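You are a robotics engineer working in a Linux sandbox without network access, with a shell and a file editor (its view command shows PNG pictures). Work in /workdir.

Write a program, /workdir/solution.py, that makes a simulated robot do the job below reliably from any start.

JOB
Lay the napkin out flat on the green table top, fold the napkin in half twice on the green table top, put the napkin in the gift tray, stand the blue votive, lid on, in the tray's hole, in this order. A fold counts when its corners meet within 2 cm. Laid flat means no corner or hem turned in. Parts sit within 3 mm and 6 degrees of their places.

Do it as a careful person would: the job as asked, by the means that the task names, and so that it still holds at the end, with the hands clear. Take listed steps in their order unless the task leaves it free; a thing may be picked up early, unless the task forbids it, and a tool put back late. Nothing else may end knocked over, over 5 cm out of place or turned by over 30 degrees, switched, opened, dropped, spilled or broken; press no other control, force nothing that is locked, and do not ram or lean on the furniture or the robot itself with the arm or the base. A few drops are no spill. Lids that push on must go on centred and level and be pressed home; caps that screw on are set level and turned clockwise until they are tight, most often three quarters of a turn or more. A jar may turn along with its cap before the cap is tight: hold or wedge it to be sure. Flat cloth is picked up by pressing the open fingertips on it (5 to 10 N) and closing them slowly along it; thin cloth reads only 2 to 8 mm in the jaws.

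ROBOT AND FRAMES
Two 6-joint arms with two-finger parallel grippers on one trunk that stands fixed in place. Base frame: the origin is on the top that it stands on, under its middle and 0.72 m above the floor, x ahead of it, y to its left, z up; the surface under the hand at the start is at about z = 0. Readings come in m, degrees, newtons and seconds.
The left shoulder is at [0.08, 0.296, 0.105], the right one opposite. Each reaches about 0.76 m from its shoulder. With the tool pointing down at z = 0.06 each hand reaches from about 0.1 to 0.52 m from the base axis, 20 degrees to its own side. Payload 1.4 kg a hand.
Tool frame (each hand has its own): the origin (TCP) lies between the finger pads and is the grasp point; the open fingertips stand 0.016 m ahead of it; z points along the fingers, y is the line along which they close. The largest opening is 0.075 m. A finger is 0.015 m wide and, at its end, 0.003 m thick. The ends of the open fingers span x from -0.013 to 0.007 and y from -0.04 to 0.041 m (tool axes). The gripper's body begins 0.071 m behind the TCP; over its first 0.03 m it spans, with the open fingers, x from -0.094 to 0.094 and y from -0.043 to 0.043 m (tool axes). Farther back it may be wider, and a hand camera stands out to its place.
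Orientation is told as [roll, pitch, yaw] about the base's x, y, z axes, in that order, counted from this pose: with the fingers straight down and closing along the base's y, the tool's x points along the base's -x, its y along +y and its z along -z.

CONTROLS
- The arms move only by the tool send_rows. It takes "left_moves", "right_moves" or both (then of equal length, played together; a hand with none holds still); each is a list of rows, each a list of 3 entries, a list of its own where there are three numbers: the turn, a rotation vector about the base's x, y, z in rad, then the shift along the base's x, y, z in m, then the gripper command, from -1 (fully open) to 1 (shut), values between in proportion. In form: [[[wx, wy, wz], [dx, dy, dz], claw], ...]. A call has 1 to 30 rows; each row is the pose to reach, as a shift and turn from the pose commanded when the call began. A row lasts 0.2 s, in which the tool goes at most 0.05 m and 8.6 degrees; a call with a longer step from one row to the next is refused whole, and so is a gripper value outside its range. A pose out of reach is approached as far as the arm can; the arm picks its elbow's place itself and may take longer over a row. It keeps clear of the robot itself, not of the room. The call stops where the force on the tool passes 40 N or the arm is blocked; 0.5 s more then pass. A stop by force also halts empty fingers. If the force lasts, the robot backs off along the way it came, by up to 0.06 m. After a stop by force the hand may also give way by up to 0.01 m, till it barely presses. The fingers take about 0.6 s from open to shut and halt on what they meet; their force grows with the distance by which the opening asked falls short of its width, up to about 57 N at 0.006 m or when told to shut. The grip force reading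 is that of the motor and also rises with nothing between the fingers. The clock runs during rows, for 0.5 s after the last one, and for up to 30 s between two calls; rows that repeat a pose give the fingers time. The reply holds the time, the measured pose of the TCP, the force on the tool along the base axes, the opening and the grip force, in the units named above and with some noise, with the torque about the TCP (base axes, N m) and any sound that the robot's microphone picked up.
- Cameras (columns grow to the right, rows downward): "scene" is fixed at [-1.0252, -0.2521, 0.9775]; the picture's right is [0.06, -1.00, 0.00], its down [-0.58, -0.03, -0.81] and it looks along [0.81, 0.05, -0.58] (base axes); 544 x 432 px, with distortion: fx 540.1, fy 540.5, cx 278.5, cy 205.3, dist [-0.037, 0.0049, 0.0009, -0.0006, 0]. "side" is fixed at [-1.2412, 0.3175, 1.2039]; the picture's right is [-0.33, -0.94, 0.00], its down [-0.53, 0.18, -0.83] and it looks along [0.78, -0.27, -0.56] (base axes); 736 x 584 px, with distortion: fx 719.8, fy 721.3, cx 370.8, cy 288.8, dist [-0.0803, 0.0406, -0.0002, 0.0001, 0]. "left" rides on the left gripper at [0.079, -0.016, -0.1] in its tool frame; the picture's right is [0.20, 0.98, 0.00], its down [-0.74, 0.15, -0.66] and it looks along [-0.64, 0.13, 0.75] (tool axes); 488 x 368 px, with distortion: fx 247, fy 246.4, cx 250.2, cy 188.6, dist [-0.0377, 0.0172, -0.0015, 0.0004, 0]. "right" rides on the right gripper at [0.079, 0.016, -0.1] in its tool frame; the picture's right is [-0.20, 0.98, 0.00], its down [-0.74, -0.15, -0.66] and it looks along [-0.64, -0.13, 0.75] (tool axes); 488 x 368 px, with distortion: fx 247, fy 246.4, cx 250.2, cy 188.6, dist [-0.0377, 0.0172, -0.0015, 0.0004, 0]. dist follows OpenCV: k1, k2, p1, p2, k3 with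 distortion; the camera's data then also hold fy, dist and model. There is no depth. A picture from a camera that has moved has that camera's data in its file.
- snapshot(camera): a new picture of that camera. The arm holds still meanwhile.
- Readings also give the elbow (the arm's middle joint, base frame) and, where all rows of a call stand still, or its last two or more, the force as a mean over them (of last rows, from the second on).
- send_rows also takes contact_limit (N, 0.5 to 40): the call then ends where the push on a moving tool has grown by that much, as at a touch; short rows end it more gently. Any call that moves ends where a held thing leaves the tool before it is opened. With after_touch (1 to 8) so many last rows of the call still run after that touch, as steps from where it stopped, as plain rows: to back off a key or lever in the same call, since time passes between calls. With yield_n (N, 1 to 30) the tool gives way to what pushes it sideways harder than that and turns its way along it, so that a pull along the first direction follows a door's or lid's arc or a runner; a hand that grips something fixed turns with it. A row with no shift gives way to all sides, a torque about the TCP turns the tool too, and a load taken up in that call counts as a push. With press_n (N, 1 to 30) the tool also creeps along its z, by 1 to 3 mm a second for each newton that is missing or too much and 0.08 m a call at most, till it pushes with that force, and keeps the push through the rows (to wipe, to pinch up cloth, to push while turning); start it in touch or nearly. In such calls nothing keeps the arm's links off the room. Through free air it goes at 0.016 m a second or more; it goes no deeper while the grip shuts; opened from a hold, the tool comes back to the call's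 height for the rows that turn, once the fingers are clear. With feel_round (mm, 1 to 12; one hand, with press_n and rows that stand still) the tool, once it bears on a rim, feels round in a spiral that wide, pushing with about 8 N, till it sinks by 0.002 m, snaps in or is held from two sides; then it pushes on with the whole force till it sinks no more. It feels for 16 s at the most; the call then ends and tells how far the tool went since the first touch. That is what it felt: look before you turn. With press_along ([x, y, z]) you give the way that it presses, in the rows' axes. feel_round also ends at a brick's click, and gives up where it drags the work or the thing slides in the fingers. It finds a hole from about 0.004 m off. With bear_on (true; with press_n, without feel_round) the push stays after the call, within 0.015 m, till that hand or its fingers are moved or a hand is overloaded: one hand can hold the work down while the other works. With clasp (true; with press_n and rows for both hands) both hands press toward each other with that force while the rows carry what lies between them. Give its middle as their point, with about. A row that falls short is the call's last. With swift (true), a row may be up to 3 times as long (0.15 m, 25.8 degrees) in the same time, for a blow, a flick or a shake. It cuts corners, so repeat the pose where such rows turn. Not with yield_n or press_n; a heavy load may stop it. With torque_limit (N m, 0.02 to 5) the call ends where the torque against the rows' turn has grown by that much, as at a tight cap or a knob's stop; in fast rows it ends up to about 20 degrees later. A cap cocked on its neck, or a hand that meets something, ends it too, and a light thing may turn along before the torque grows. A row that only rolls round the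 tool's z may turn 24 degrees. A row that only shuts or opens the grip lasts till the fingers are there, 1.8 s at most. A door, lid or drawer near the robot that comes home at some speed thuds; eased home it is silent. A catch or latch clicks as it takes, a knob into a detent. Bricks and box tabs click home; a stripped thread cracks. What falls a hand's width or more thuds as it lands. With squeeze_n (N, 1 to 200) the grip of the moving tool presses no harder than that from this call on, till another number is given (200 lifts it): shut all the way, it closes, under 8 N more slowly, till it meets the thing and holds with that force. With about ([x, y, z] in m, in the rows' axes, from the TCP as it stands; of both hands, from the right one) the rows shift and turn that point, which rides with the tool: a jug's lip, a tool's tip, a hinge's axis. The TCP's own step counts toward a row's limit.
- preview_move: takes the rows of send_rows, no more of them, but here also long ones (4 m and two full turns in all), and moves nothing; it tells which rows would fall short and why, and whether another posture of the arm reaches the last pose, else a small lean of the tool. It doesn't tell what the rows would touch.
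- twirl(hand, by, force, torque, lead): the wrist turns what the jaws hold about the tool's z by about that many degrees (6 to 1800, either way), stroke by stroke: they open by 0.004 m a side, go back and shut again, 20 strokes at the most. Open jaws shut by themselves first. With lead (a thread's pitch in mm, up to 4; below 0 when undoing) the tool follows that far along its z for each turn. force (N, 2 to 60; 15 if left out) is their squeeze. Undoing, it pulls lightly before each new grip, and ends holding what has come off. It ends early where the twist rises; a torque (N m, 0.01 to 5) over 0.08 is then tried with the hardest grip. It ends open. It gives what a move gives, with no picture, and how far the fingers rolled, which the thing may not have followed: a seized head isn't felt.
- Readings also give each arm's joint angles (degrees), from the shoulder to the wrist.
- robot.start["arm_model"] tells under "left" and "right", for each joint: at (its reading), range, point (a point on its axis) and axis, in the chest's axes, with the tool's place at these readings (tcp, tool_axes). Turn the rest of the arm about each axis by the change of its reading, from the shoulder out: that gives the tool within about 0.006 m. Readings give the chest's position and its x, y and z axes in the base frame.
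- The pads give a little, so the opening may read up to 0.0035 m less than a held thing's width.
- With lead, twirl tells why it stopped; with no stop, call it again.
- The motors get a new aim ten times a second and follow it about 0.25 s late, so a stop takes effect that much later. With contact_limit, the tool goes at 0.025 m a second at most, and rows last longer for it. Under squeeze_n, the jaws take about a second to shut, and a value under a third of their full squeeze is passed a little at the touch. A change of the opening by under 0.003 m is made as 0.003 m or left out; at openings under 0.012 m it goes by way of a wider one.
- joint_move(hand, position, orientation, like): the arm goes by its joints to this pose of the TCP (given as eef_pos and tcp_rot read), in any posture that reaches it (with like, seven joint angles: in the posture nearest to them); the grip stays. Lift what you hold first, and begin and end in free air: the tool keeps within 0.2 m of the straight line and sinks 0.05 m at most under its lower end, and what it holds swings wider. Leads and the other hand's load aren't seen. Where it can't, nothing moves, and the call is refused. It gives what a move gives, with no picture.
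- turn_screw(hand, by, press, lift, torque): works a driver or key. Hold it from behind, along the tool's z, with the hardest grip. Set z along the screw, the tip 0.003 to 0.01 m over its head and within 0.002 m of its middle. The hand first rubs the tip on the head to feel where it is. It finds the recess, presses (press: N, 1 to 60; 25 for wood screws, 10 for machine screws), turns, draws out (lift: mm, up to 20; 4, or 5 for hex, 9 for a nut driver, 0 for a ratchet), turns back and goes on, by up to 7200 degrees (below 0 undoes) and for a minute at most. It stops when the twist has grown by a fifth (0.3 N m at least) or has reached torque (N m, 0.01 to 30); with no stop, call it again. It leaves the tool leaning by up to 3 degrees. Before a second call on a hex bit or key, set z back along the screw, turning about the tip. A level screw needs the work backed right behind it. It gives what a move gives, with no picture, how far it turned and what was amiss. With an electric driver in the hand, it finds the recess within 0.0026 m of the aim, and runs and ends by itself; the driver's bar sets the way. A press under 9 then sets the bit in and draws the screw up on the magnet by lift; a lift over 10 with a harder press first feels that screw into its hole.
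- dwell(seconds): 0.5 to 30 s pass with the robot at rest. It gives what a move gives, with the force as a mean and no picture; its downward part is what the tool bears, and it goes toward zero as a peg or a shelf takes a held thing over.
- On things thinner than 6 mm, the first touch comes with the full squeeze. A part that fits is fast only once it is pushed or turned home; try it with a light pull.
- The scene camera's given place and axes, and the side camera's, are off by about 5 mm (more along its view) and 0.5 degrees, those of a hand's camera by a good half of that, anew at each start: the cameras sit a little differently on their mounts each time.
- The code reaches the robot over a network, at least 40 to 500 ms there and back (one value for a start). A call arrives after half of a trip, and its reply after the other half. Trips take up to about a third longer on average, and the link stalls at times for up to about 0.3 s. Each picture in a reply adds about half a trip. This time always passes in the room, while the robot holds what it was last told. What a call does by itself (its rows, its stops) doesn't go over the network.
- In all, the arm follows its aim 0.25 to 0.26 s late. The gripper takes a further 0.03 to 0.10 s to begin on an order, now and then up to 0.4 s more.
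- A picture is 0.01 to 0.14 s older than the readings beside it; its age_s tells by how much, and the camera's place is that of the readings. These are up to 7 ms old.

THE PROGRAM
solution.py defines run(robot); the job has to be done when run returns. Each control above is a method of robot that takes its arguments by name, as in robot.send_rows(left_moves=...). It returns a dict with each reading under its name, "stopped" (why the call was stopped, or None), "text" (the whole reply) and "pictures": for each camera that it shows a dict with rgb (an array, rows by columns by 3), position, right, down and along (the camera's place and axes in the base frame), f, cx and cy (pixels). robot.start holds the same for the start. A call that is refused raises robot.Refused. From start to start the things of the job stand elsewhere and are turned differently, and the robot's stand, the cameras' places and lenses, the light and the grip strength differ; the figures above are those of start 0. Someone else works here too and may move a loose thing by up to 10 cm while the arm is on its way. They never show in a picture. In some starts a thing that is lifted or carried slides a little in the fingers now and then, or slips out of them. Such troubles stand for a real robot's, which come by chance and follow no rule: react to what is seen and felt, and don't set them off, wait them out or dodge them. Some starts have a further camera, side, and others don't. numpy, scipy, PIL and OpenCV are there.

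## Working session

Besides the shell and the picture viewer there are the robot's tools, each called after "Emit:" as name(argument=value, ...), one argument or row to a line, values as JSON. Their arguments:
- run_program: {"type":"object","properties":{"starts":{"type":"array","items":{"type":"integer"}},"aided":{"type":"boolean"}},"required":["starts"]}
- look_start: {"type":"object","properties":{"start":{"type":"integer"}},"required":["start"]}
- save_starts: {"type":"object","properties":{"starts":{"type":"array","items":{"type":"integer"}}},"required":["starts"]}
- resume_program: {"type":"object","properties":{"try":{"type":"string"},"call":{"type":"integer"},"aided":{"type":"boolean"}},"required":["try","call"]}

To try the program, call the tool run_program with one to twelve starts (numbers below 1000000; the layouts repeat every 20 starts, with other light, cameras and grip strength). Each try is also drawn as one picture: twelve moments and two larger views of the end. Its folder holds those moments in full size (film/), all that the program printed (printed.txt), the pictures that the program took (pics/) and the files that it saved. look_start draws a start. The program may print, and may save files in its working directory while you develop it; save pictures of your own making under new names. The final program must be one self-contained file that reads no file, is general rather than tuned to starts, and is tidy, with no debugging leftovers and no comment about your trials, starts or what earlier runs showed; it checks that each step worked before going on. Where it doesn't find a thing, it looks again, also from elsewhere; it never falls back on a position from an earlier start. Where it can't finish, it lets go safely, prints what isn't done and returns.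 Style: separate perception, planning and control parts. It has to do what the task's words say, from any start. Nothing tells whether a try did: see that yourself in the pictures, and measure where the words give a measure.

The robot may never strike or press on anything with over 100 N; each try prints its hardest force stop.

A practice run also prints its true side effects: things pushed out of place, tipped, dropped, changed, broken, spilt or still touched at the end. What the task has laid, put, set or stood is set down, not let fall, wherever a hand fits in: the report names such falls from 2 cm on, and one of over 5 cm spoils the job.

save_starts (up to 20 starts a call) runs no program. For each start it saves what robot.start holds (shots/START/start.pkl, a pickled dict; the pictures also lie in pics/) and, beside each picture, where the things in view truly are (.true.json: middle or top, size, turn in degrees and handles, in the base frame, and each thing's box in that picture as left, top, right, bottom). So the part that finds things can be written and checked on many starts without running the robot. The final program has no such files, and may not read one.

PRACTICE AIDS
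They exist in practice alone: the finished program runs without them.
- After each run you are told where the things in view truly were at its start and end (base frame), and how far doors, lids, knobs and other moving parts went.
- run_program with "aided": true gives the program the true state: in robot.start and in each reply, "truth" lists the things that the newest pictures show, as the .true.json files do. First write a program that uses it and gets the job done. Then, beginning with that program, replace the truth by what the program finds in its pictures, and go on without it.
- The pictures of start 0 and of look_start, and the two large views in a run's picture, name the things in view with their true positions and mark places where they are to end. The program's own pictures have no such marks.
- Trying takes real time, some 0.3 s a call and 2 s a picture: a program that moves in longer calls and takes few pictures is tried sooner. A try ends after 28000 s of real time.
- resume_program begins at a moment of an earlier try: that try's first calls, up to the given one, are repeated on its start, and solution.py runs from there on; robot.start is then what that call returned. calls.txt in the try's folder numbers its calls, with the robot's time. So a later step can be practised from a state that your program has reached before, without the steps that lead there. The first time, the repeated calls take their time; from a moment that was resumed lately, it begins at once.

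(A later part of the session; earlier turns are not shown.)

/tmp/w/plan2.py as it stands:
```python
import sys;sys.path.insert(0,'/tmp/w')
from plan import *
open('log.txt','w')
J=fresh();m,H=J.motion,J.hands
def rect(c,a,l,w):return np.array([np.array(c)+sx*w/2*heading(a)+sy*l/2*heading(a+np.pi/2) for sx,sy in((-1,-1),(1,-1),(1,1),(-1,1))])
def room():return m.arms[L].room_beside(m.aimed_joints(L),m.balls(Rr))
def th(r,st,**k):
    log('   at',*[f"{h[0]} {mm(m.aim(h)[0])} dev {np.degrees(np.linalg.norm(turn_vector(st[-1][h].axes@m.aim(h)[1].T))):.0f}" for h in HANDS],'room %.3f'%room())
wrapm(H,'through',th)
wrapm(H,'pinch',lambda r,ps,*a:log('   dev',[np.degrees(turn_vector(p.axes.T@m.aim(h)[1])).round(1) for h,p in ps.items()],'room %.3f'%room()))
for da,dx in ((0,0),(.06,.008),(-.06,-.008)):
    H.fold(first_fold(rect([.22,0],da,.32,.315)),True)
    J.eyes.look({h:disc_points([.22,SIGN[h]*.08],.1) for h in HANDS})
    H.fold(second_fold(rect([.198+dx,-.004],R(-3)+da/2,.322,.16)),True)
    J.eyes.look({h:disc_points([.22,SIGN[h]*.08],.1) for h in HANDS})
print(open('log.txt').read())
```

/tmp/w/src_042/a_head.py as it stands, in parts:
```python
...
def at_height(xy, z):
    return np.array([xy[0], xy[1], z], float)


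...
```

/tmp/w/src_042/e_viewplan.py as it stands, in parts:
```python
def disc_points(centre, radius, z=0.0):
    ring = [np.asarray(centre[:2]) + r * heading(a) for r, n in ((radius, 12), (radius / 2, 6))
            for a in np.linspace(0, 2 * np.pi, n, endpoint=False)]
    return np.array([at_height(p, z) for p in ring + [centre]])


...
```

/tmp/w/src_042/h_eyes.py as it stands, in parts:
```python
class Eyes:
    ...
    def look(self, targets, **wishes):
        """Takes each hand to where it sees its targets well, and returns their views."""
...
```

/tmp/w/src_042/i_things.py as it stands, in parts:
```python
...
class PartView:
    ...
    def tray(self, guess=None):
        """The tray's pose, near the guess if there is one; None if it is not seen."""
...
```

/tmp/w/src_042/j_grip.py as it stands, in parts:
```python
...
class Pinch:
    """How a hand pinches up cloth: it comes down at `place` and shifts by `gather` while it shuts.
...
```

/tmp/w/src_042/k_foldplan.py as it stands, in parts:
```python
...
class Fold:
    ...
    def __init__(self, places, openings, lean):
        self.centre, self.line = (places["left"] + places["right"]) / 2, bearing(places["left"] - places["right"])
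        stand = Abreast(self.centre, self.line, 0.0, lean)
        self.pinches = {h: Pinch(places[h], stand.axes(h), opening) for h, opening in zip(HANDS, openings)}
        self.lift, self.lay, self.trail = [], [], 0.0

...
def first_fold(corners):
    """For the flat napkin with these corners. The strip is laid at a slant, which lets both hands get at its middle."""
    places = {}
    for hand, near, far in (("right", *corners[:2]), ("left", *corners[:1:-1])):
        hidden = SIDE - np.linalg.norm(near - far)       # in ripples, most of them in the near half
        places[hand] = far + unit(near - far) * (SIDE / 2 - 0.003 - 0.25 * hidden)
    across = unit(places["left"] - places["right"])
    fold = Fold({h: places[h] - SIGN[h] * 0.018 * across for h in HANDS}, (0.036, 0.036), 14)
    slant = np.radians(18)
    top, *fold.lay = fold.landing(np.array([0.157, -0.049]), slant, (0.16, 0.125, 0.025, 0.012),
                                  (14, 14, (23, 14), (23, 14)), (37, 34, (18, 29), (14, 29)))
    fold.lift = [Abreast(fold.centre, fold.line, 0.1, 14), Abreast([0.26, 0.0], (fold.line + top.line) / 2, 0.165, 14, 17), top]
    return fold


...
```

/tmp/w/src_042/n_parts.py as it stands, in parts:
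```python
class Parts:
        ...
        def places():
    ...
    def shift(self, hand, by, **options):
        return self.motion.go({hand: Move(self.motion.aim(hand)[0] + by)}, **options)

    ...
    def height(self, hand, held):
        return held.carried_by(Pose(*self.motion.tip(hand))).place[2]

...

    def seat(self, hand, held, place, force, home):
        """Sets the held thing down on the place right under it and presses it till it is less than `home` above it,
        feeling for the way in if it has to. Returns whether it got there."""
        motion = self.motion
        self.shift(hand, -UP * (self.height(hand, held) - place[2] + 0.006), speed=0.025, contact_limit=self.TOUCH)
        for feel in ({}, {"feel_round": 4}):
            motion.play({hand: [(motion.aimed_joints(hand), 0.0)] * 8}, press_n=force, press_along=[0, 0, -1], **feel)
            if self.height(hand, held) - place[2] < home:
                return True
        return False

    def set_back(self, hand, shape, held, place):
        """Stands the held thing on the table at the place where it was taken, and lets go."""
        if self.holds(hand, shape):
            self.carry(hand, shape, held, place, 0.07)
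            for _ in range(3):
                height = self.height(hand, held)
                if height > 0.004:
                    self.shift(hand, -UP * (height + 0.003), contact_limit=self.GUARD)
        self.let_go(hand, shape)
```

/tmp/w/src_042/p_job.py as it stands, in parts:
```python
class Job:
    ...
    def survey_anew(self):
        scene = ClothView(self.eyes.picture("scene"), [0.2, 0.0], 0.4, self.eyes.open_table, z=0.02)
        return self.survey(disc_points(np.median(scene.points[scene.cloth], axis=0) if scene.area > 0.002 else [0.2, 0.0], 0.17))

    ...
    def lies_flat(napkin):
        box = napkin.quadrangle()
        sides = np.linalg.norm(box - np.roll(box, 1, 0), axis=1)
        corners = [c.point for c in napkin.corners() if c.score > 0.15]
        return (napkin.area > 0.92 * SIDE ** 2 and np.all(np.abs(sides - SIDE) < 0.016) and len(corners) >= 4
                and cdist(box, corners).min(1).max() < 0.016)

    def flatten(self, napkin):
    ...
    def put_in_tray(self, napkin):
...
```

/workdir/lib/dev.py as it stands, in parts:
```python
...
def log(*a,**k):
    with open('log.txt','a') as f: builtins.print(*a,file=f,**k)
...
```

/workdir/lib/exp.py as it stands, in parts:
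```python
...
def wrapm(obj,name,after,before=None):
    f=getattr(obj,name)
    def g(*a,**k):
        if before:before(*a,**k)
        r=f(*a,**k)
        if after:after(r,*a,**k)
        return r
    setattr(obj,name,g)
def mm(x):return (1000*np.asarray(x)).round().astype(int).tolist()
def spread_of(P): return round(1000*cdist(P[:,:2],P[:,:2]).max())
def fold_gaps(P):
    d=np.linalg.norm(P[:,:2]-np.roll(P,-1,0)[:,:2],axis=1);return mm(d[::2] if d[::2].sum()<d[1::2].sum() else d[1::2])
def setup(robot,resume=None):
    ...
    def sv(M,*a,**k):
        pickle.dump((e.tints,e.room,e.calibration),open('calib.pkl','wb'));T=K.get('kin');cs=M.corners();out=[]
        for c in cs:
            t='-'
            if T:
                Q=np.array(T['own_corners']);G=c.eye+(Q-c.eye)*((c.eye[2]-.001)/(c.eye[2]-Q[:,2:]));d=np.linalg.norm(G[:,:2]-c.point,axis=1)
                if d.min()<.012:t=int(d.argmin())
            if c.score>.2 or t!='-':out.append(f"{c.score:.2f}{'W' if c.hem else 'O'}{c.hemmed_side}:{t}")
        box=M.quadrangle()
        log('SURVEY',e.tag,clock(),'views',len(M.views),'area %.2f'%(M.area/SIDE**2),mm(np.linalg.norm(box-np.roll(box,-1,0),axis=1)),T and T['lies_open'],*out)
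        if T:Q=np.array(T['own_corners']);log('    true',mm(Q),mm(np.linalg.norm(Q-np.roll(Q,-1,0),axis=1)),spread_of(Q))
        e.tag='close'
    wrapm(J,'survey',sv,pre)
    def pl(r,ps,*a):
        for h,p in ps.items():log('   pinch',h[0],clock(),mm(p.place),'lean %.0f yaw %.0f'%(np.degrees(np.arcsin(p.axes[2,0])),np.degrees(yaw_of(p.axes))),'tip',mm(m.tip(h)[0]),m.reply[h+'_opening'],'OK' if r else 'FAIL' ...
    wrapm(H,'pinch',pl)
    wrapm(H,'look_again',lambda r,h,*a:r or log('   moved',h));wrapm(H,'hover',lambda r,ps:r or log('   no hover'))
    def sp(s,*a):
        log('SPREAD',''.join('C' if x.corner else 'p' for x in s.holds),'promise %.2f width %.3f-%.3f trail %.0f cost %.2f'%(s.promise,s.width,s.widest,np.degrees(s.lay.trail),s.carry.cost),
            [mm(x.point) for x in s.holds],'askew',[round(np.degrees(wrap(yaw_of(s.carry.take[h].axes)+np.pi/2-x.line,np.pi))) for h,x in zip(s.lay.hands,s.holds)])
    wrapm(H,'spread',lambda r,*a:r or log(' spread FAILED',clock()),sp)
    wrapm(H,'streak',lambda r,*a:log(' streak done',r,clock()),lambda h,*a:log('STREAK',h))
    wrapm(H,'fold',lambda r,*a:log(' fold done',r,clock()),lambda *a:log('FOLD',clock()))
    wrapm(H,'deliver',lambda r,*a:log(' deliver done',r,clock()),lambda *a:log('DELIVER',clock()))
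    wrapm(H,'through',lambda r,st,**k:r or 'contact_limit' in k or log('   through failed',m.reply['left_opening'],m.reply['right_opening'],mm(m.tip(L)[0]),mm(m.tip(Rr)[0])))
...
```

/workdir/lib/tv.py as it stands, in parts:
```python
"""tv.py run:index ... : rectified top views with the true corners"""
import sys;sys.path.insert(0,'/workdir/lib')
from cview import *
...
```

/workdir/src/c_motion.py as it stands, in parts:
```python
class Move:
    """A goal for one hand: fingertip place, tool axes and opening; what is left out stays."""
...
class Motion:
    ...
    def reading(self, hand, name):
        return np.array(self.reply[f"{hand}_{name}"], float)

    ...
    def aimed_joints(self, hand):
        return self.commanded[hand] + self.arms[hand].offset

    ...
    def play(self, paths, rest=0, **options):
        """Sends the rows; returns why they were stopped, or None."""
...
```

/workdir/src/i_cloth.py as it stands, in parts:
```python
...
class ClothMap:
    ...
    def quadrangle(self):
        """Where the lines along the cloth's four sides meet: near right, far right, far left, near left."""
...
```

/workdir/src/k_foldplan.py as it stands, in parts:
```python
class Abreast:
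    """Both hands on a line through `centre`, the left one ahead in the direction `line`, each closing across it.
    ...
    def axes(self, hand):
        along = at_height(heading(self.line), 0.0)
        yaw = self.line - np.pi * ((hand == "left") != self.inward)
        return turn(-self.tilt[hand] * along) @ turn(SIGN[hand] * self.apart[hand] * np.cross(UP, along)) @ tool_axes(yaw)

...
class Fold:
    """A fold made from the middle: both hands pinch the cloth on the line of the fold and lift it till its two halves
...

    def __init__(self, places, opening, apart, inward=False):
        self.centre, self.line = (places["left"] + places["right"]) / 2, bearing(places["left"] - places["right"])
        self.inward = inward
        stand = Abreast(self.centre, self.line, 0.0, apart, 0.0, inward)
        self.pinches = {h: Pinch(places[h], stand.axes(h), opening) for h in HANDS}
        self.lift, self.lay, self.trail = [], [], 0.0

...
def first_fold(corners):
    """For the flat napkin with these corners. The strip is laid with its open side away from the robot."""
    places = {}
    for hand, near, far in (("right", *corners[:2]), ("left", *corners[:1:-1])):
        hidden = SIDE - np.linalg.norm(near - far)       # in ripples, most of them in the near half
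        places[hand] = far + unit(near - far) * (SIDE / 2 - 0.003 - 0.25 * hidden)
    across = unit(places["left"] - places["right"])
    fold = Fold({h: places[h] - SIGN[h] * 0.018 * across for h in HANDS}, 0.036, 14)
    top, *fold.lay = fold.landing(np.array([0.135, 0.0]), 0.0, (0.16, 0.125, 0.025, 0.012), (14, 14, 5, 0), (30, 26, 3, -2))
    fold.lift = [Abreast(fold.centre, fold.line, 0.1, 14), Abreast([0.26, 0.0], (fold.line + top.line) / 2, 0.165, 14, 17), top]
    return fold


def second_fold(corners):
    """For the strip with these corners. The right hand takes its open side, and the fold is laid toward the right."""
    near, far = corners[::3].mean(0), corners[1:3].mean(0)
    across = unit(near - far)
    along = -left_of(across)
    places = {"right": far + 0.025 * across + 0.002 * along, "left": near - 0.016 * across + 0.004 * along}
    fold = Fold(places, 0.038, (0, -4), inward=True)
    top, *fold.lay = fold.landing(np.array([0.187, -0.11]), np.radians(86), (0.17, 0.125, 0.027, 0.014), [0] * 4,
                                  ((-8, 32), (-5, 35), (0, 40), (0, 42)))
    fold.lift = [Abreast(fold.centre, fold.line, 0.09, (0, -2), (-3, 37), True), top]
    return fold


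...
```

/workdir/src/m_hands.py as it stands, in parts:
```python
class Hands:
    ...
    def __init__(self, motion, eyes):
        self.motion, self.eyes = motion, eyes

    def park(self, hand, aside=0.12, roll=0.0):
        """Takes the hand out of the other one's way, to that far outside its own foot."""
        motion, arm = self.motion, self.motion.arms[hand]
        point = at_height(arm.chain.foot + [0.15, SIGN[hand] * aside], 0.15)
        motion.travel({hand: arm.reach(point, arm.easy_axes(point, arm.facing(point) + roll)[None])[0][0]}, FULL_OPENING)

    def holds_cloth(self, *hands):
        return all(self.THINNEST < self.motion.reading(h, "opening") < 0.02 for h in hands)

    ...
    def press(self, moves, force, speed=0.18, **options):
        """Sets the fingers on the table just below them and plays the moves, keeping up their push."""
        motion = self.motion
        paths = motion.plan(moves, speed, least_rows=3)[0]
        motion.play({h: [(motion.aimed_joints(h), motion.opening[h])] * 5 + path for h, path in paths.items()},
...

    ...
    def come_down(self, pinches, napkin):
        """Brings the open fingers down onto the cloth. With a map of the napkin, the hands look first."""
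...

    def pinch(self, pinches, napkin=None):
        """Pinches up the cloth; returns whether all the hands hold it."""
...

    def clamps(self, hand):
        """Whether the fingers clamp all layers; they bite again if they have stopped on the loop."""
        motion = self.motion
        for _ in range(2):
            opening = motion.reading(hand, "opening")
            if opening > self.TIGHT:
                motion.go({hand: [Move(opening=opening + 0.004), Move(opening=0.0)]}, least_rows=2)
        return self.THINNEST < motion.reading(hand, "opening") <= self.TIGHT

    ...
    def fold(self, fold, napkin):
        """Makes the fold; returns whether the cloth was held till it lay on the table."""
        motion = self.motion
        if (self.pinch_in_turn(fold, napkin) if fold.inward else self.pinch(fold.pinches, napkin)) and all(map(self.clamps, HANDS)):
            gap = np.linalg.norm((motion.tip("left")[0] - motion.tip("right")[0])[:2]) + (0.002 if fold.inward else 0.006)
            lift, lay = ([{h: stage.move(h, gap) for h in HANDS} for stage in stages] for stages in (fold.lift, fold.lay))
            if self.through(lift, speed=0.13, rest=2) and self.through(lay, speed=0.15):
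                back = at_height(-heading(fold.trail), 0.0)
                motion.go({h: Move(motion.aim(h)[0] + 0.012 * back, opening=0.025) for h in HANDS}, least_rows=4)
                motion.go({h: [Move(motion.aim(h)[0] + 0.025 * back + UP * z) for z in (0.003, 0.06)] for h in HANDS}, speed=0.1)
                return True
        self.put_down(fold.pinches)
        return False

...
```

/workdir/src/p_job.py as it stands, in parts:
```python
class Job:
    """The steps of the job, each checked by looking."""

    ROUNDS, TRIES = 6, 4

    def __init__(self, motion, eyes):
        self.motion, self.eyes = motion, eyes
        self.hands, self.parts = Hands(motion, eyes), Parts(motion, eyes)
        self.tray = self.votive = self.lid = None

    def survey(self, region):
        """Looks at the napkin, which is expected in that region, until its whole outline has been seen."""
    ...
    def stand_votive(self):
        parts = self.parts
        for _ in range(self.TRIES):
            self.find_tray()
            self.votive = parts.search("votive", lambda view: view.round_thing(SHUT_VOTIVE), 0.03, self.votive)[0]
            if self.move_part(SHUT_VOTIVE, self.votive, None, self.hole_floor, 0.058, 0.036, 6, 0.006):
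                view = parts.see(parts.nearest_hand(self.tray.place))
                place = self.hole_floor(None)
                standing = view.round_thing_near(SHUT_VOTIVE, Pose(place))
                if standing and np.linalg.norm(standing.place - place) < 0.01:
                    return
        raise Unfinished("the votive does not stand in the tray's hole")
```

```bash
cd /workdir && python - <<'EOF'
p='src/m_hands.py';s=open(p).read()
a=s.index("    def clamps(self, hand):");b=s.index("            gap = np.linalg.norm((motion.tip(\"left\")[0] - motion.tip(\"right\")[0])[:2])")
s=s[:a]+'''    def pinch_layers(self, hand, pinch, tilted, napkin):
        """Pinches up two layers. Their loop has a flat top that would keep the jaws apart,
        so it is laid over by tilting the hand before they shut."""
        motion = self.motion
        if not self.come_down({hand: pinch}, napkin):
            return False
        self.press({hand: [Move(opening=opening) for opening in (0.6 * pinch.opening, 0.011)]}, self.PINCH_PRESS + 2)
        place = motion.aim(hand)[0]
        leaning = Move(at_height(place - 0.004 * tilted[:, 2], 0.0095), tilted)
        for _ in range(3):
            motion.go({hand: [Move(at_height(place, 0.005), pinch.axes), Move(opening=0.014), leaning, Move(opening=0.0)]},
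                      squeeze_n=self.SQUEEZE)
            if motion.reading(hand, "opening") < self.TIGHT:
                break
        return self.holds_cloth(hand) and not motion.go({hand: Move(at_height(place, 0.014))})

    def pinch_in_turn(self, fold, napkin):
        """For pinches too close for two upright hands: the right hand goes first and stays tilted out of the way."""
        tilted = Abreast(fold.centre, fold.line, 0.0, -2, 42, fold.inward).axes("right")
        self.park("left", aside=-0.02, roll=-1.6)
        return self.pinch_layers("right", fold.pinches["right"], tilted, napkin) and self.pinch({"left": fold.pinches["left"]})

    def fold(self, fold, napkin):
        """Makes the fold; returns whether the cloth was held till it lay on the table."""
        motion = self.motion
        if self.pinch_in_turn(fold, napkin) if fold.inward else self.pinch(fold.pinches, napkin):
'''+s[b:]
open(p,'w').write(s)

p='src/k_foldplan.py';s=open(p).read()
s=s.replace('def __init__(self, places, opening, apart, inward=False):','def __init__(self, places, openings, apart, inward=False):')
s=s.replace('{h: Pinch(places[h], stand.axes(h), opening) for h in HANDS}','{h: Pinch(places[h], stand.axes(h), opening) for h, opening in zip(HANDS, openings)}')
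s=s.replace('for h in HANDS}, 0.036, 14)','for h in HANDS}, (0.036, 0.036), 14)')
s=s.replace('+ 0.002 * along, "left": near - 0.016 * across + 0.004 * along}','+ 0.001 * along, "left": near - 0.016 * across + 0.001 * along}').replace('Fold(places, 0.038, (0, -4)','Fold(places, (0.044, 0.054), (0, -4)')
open(p,'w').write(s)

p='src/n_parts.py';s=open(p).read()
a=s.index("    def seat(");b=s.index("    def set_back")
s=s[:a]+'''    def seat(self, hand, held, place, force):
        """Sets the held thing down on the place right under it and presses it home, feeling for the way in
        unless it is clearly there. Returns whether it got there."""
        motion = self.motion
        self.shift(hand, -UP * (self.height(hand, held) - place[2] + 0.006), speed=0.025, contact_limit=self.TOUCH)
        for feel, allowance in (({}, 0.0), ({"feel_round": 4}, 0.005)):
            motion.play({hand: [(motion.aimed_joints(hand), 0.0)] * 8}, press_n=force, press_along=[0, 0, -1], **feel)
            if self.height(hand, held) - place[2] < home + allowance:
                return True
        return False

'''.replace("place, force):","place, force, home):")+s[b:]
open(p,'w').write(s)

p='src/p_job.py';s=open(p).read()
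s=s.replace("ROUNDS, TRIES = 6, 4","ROUNDS, TRIES = 7, 4").replace("0.058, 0.036, 6, 0.006)","0.058, 0.036, 6, 0.005)")
open(p,'w').write(s)
s=open('lib/exp.py').read()
s=s.replace("    wrapm(H,'look_again'","    wrapm(H,'pinch_layers',lambda r,h,p,*a:log('   layers',clock(),mm(p.place),'tip',mm(m.tip(h)[0]),m.reply[h+'_opening'],m.reply[h+'_gripper_force'],r))\n    wrapm(H,'look_again'")
open('lib/exp.py','w').write(s)
EOF
cat > solution.py <<'EOF'
import sys; sys.path.insert(0,'/workdir/lib')
from x import *
import traceback
def run(robot):
    J=setup(robot);m,H=J.motion,J.hands
    C=lambda:np.array(J.K['kin']['own_corners'])
    try:
        n=J.flatten(J.survey_anew());log('FLAT',J.lies_flat(n),J.K['kin']['lies_open'],J.clock())
        if n.area>.85*SIDE**2:
            ok,n=J.fold(first_fold,n);log('FOLD1',ok,fold_gaps(C()),mm(n.quadrangle()),J.clock())
            if ok:ok,n=J.fold(second_fold,n);log('FOLD2',ok,spread_of(C()),mm(n.quadrangle()),J.clock())
            if ok:
                ok=J.put_in_tray(n);J.eyes.tag='tray';J.eyes.look({Rr:disc_points(J.tray.place,.17)});log('TRAY',ok,spread_of(C()),mm(C()),J.clock())
    except Exception: log(traceback.format_exc())
EOF
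cd /tmp/w && sed -i 's/\.198+dx,-\.004/.206+dx,0/' plan2.py && python plan2.py | head -40
```

```text
FOLD t0 #0
   pinch l t8 #3 [224, 142] lean -14 yaw -90 tip [224, 135, 8] 0.0015 OK
   pinch r t8 #3 [224, -142] lean -14 yaw 90 tip [224, -135, 8] 0.0015 OK
   dev [array([0., 0., 0.]), array([-0.,  0., -0.])] room 0.102
   at l [305, 138, 160] dev 0 r [305, -138, 160] dev 0 room 0.117
   at l [135, 138, 12] dev 0 r [135, -138, 12] dev 6 room 0.008
 fold done True t17 #7
FOLD t21 #10
   layers t38 #16 [261, -2] tip [264, -2, 14] 0.0015 0.1 True
   pinch l t46 #19 [142, 4] lean 0 yaw 177 tip [142, 4, 6] 0.0015 OK
   dev [array([-0.1,  0.4, -0. ])] room 0.008
   at l [137, 64, 170] dev 0 r [261, 55, 170] dev 0 room 0.014
   at l [125, -106, 14] dev 0 r [249, -114, 14] dev 1 room 0.013
 fold done True t54 #23
FOLD t58 #26
   pinch l t68 #29 [215, 142] lean -14 yaw -87 tip [216, 135, 8] 0.0015 OK
   pinch r t68 #29 [232, -142] lean -14 yaw 93 tip [232, -134, 8] 0.0015 OK
   dev [array([0., 0., 0.]), array([-0.,  0., -0.])] room 0.102
   at l [305, 138, 160] dev 0 r [305, -138, 160] dev 0 room 0.117
   at l [135, 138, 12] dev 0 r [135, -138, 12] dev 6 room 0.008
 fold done True t76 #33
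FOLD t80 #36
   layers t97 #42 [269, 0] tip [272, 0, 14] 0.0015 0.1 True
   pinch l t105 #45 [150, 2] lean 0 yaw 179 tip [150, 2, 6] 0.0015 OK
   dev [array([-0.7,  3.1,  2.3])] room 0.008
   at l [137, 64, 170] dev 0 r [261, 55, 170] dev 0 room 0.014
   at l [125, -106, 14] dev 0 r [249, -114, 14] dev 1 room 0.013
 fold done True t113 #49
FOLD t116 #52
   pinch l t126 #55 [232, 142] lean -14 yaw -93 tip [232, 134, 8] 0.0015 OK
   pinch r t126 #55 [215, -142] lean -14 yaw 87 tip [216, -135, 8] 0.0015 OK
   dev [array([0., 0., 0.]), array([-0.,  0., -0.])] room 0.102
   at l [305, 138, 160] dev 0 r [305, -138, 160] dev 0 room 0.117
   at l [135, 138, 12] dev 0 r [135, -138, 12] dev 6 room 0.008
 fold done True t135 #59
FOLD t138 #62
   layers t156 #68 [253, -4] tip [255, -4, 14] 0.0015 0.1 True
   pinch l t164 #71 [134, 6] lean 0 yaw 175 tip [134, 6, 6] 0.0015 OK
   dev [array([-0.1,  0.4, -0. ])] room 0.008
   at l [137, 64, 170] dev 0 r [261, 55, 170] dev 0 room 0.014
```

Emit:
run_program(
  starts=[106,107,108,109,110,111],
  aided=true,
)

```text
start 106: the program ran to its end; ended at 377 s after 160 calls; force stops 0; side effects: none; picture: runs/054_start106/film.png
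truly, at the start (base frame, m): napkin middle [0.142, -0.024, 0.018], its own corners [[0.116, 0.065, 0.001], [0.2, 0.022, 0.005], [0.154, -0.085, 0.029], [0.155, 0.017, 0.035]], 23% lying open; gift tray top [0.21, -0.707, 0.005], turned 90.0 degrees; votive candle middle [0.027, -0.549, 0.027], turned 21.0 degrees; votive lid middle [0.014, -0.653, 0.015], turned 82.0 degrees; gift tray middle [0.21, -0.67, 0.014], turned -90.0 degrees; door lever middle [0.472, 0.561, 0.301], turned to -0.0 degrees (shut 0.0, open 40.0)
truly, at the end (base frame, m): napkin middle [0.216, -0.72, 0.013], its own corners [[0.284, -0.647, 0.01], [0.268, -0.646, 0.009], [0.291, -0.649, 0.006], [0.293, -0.653, 0.006]], 23% lying open; green table top top [0.199, -0.32, 0.0], turned 90.0 degrees; gift tray top [0.21, -0.707, 0.005], turned 90.0 degrees; votive candle middle [0.027, -0.549, 0.027], turned 21.0 degrees; votive lid middle [0.014, -0.653, 0.015], turned 82.0 degrees; gift tray middle [0.21, -0.67, 0.014], turned -90.0 degrees; door lever middle [0.472, 0.561, 0.301], turned to -0.0 degrees (shut 0.0, open 40.0)
truly, parts that move: door lever turns from 0 (shut) to 40 (open) degrees: -0 at the start, -0 to -0 on the way, -0 at the end

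start 107: the program ran to its end; ended at 236 s after 109 calls; force stops 0; side effects: none; picture: runs/054_start107/film.png
truly, at the start (base frame, m): napkin middle [0.231, -0.043, 0.017], its own corners [[0.237, 0.052, 0.001], [0.303, -0.024, 0.004], [0.212, -0.098, 0.024], [0.261, -0.015, 0.035]], 23% lying open; green table top top [0.199, -0.32, 0.0], turned 90.0 degrees; gift tray top [0.21, -0.707, 0.005], turned 90.0 degrees; votive candle middle [0.05, -0.543, 0.027], turned -108.0 degrees; votive lid middle [0.012, -0.777, 0.015], turned -164.0 degrees; gift tray middle [0.21, -0.67, 0.014], turned -90.0 degrees; door lever middle [0.472, 0.561, 0.301], turned to -0.0 degrees (shut 0.0, open 40.0)
truly, at the end (base frame, m): napkin middle [0.316, -0.064, 0.013], its own corners [[0.326, -0.101, 0.001], [0.174, -0.03, 0.001], [0.389, -0.044, 0.001], [0.393, -0.152, 0.001]], 30% lying open; green table top top [0.199, -0.32, 0.0], turned 90.0 degrees; gift tray top [0.21, -0.707, 0.005], turned 90.0 degrees; votive candle middle [0.05, -0.543, 0.027], turned -108.0 degrees; votive lid middle [0.012, -0.777, 0.015], turned -164.0 degrees
truly, parts that move: door lever turns from 0 (shut) to 40 (open) degrees: -0 at the start, -0 to -0 on the way, -0 at the end

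start 108: the program ran to its end; ended at 246 s after 108 calls; force stops 0; side effects: none; picture: runs/054_start108/film.png
truly, at the start (base frame, m): napkin middle [0.181, -0.02, 0.016], its own corners [[0.17, 0.084, 0.001], [0.24, 0.013, 0.001], [0.066, -0.116, 0.001], [0.273, -0.006, 0.001]], 29% lying open; green table top top [0.198, -0.32, 0.0], turned 90.0 degrees; gift tray top [0.21, -0.707, 0.005], turned 90.0 degrees; votive candle middle [0.003, -0.554, 0.027], turned 156.0 degrees; votive lid middle [0.019, -0.657, 0.015], turned -164.0 degrees; gift tray middle [0.21, -0.67, 0.014], turned -90.0 degrees; door lever middle [0.472, 0.561, 0.301], turned to -0.0 degrees (shut 0.0, open 40.0)
truly, at the end (base frame, m): napkin middle [0.289, -0.013, 0.008], its own corners [[0.368, -0.176, 0.001], [0.277, -0.072, 0.001], [0.298, 0.189, 0.001], [0.116, -0.007, 0.01]], 49% lying open; green table top top [0.198, -0.32, 0.0], turned 90.0 degrees; gift tray top [0.21, -0.707, 0.005], turned 90.0 degrees; votive candle middle [0.003, -0.554, 0.027], turned 156.0 degrees; votive lid middle [0.019, -0.657, 0.015], turned -164.0 degrees
truly, parts that move: door lever turns from 0 (shut) to 40 (open) degrees: -0 at the start, -0 to -0 on the way, -0 at the end

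start 109: the program ran to its end; ended at 301 s after 114 calls; force stops 0; side effects: none; picture: runs/054_start109/film.png
truly, at the start (base frame, m): napkin middle [0.151, 0.006, 0.016], its own corners [[0.123, 0.09, 0.001], [0.212, 0.055, 0.011], [0.161, -0.067, 0.027], [0.189, 0.037, 0.009]], 23% lying open; green table top top [0.198, -0.32, 0.0], turned 90.0 degrees; gift tray top [0.21, -0.707, 0.005], turned 90.0 degrees; votive candle middle [0.017, -0.524, 0.027], turned -158.0 degrees; votive lid middle [0.022, -0.663, 0.015], turned 148.0 degrees; gift tray middle [0.21, -0.67, 0.014], turned -90.0 degrees; door lever middle [0.472, 0.561, 0.301], turned to -0.0 degrees (shut 0.0, open 40.0)
truly, at the end (base frame, m): napkin middle [0.262, 0.037, 0.009], its own corners [[0.192, -0.105, 0.004], [0.408, -0.02, 0.008], [0.342, 0.018, 0.001], [0.146, 0.036, 0.002]], 48% lying open; green table top top [0.198, -0.32, 0.0], turned 90.0 degrees; gift tray top [0.21, -0.707, 0.005], turned 90.0 degrees; votive candle middle [0.017, -0.524, 0.027], turned -158.0 degrees; votive lid middle [0.022, -0.663, 0.015], turned 148.0 degrees
truly, parts that move: door lever turns from 0 (shut) to 40 (open) degrees: -0 at the start, -0 to -0 on the way, -0 at the end

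start 110: the program ran to its end; ended at 301 s after 115 calls; force stops 0; side effects: none; picture: runs/054_start110/film.png
truly, at the start (base frame, m): napkin middle [0.195, 0.004, 0.019], its own corners [[0.145, 0.088, 0.001], [0.235, 0.068, 0.005], [0.209, -0.069, 0.042], [0.214, 0.065, 0.035]], 23% lying open; green table top top [0.199, -0.32, 0.0], turned 90.0 degrees; gift tray top [0.21, -0.707, 0.005], turned 90.0 degrees; votive candle middle [0.0, -0.494, 0.027], turned -99.0 degrees; votive lid middle [0.037, -0.628, 0.015], turned 66.0 degrees; gift tray middle [0.21, -0.67, 0.014], turned -90.0 degrees; door lever middle [0.472, 0.561, 0.301], turned to -0.0 degrees (shut 0.0, open 40.0)
truly, at the end (base frame, m): napkin middle [0.322, 0.035, 0.014], its own corners [[0.122, 0.014, 0.001], [0.339, 0.015, 0.008], [0.38, 0.101, 0.001], [0.33, 0.13, 0.008]], 32% lying open; green table top top [0.199, -0.32, 0.0], turned 90.0 degrees; gift tray top [0.21, -0.707, 0.005], turned 90.0 degrees; votive candle middle [0.0, -0.494, 0.027], turned -99.0 degrees; votive lid middle [0.037, -0.628, 0.015], turned 66.0 degrees
truly, parts that move: door lever turns from 0 (shut) to 40 (open) degrees: -0 at the start, -0 to -0 on the way, -0 at the end

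start 111: the program ran to its end; ended at 310 s after 131 calls; force stops 0; side effects: none; picture: runs/054_start111/film.png
truly, at the start (base frame, m): napkin middle [0.217, -0.062, 0.018], its own corners [[0.178, 0.025, 0.001], [0.277, -0.023, 0.006], [0.212, -0.122, 0.036], [0.228, -0.022, 0.038]], 23% lying open; gift tray top [0.21, -0.707, 0.005], turned 90.0 degrees; votive candle middle [0.076, -0.477, 0.027], turned -94.0 degrees; votive lid middle [0.022, -0.683, 0.015], turned -132.0 degrees; gift tray middle [0.21, -0.67, 0.014], turned -90.0 degrees; door lever middle [0.472, 0.561, 0.301], turned to -0.0 degrees (shut 0.0, open 40.0)
truly, at the end (base frame, m): napkin middle [0.192, -0.005, 0.005], its own corners [[0.278, 0.127, 0.004], [0.274, 0.125, 0.003], [0.258, -0.156, 0.006], [0.267, -0.137, 0.002]], 46% lying open; gift tray top [0.21, -0.707, 0.005], turned 90.0 degrees; votive candle middle [0.076, -0.477, 0.027], turned -94.0 degrees; votive lid middle [0.022, -0.683, 0.015], turned -132.0 degrees
truly, parts that move: door lever turns from 0 (shut) to 40 (open) degrees: -0 at the start, -0 to -0 on the way, -0 at the end
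```

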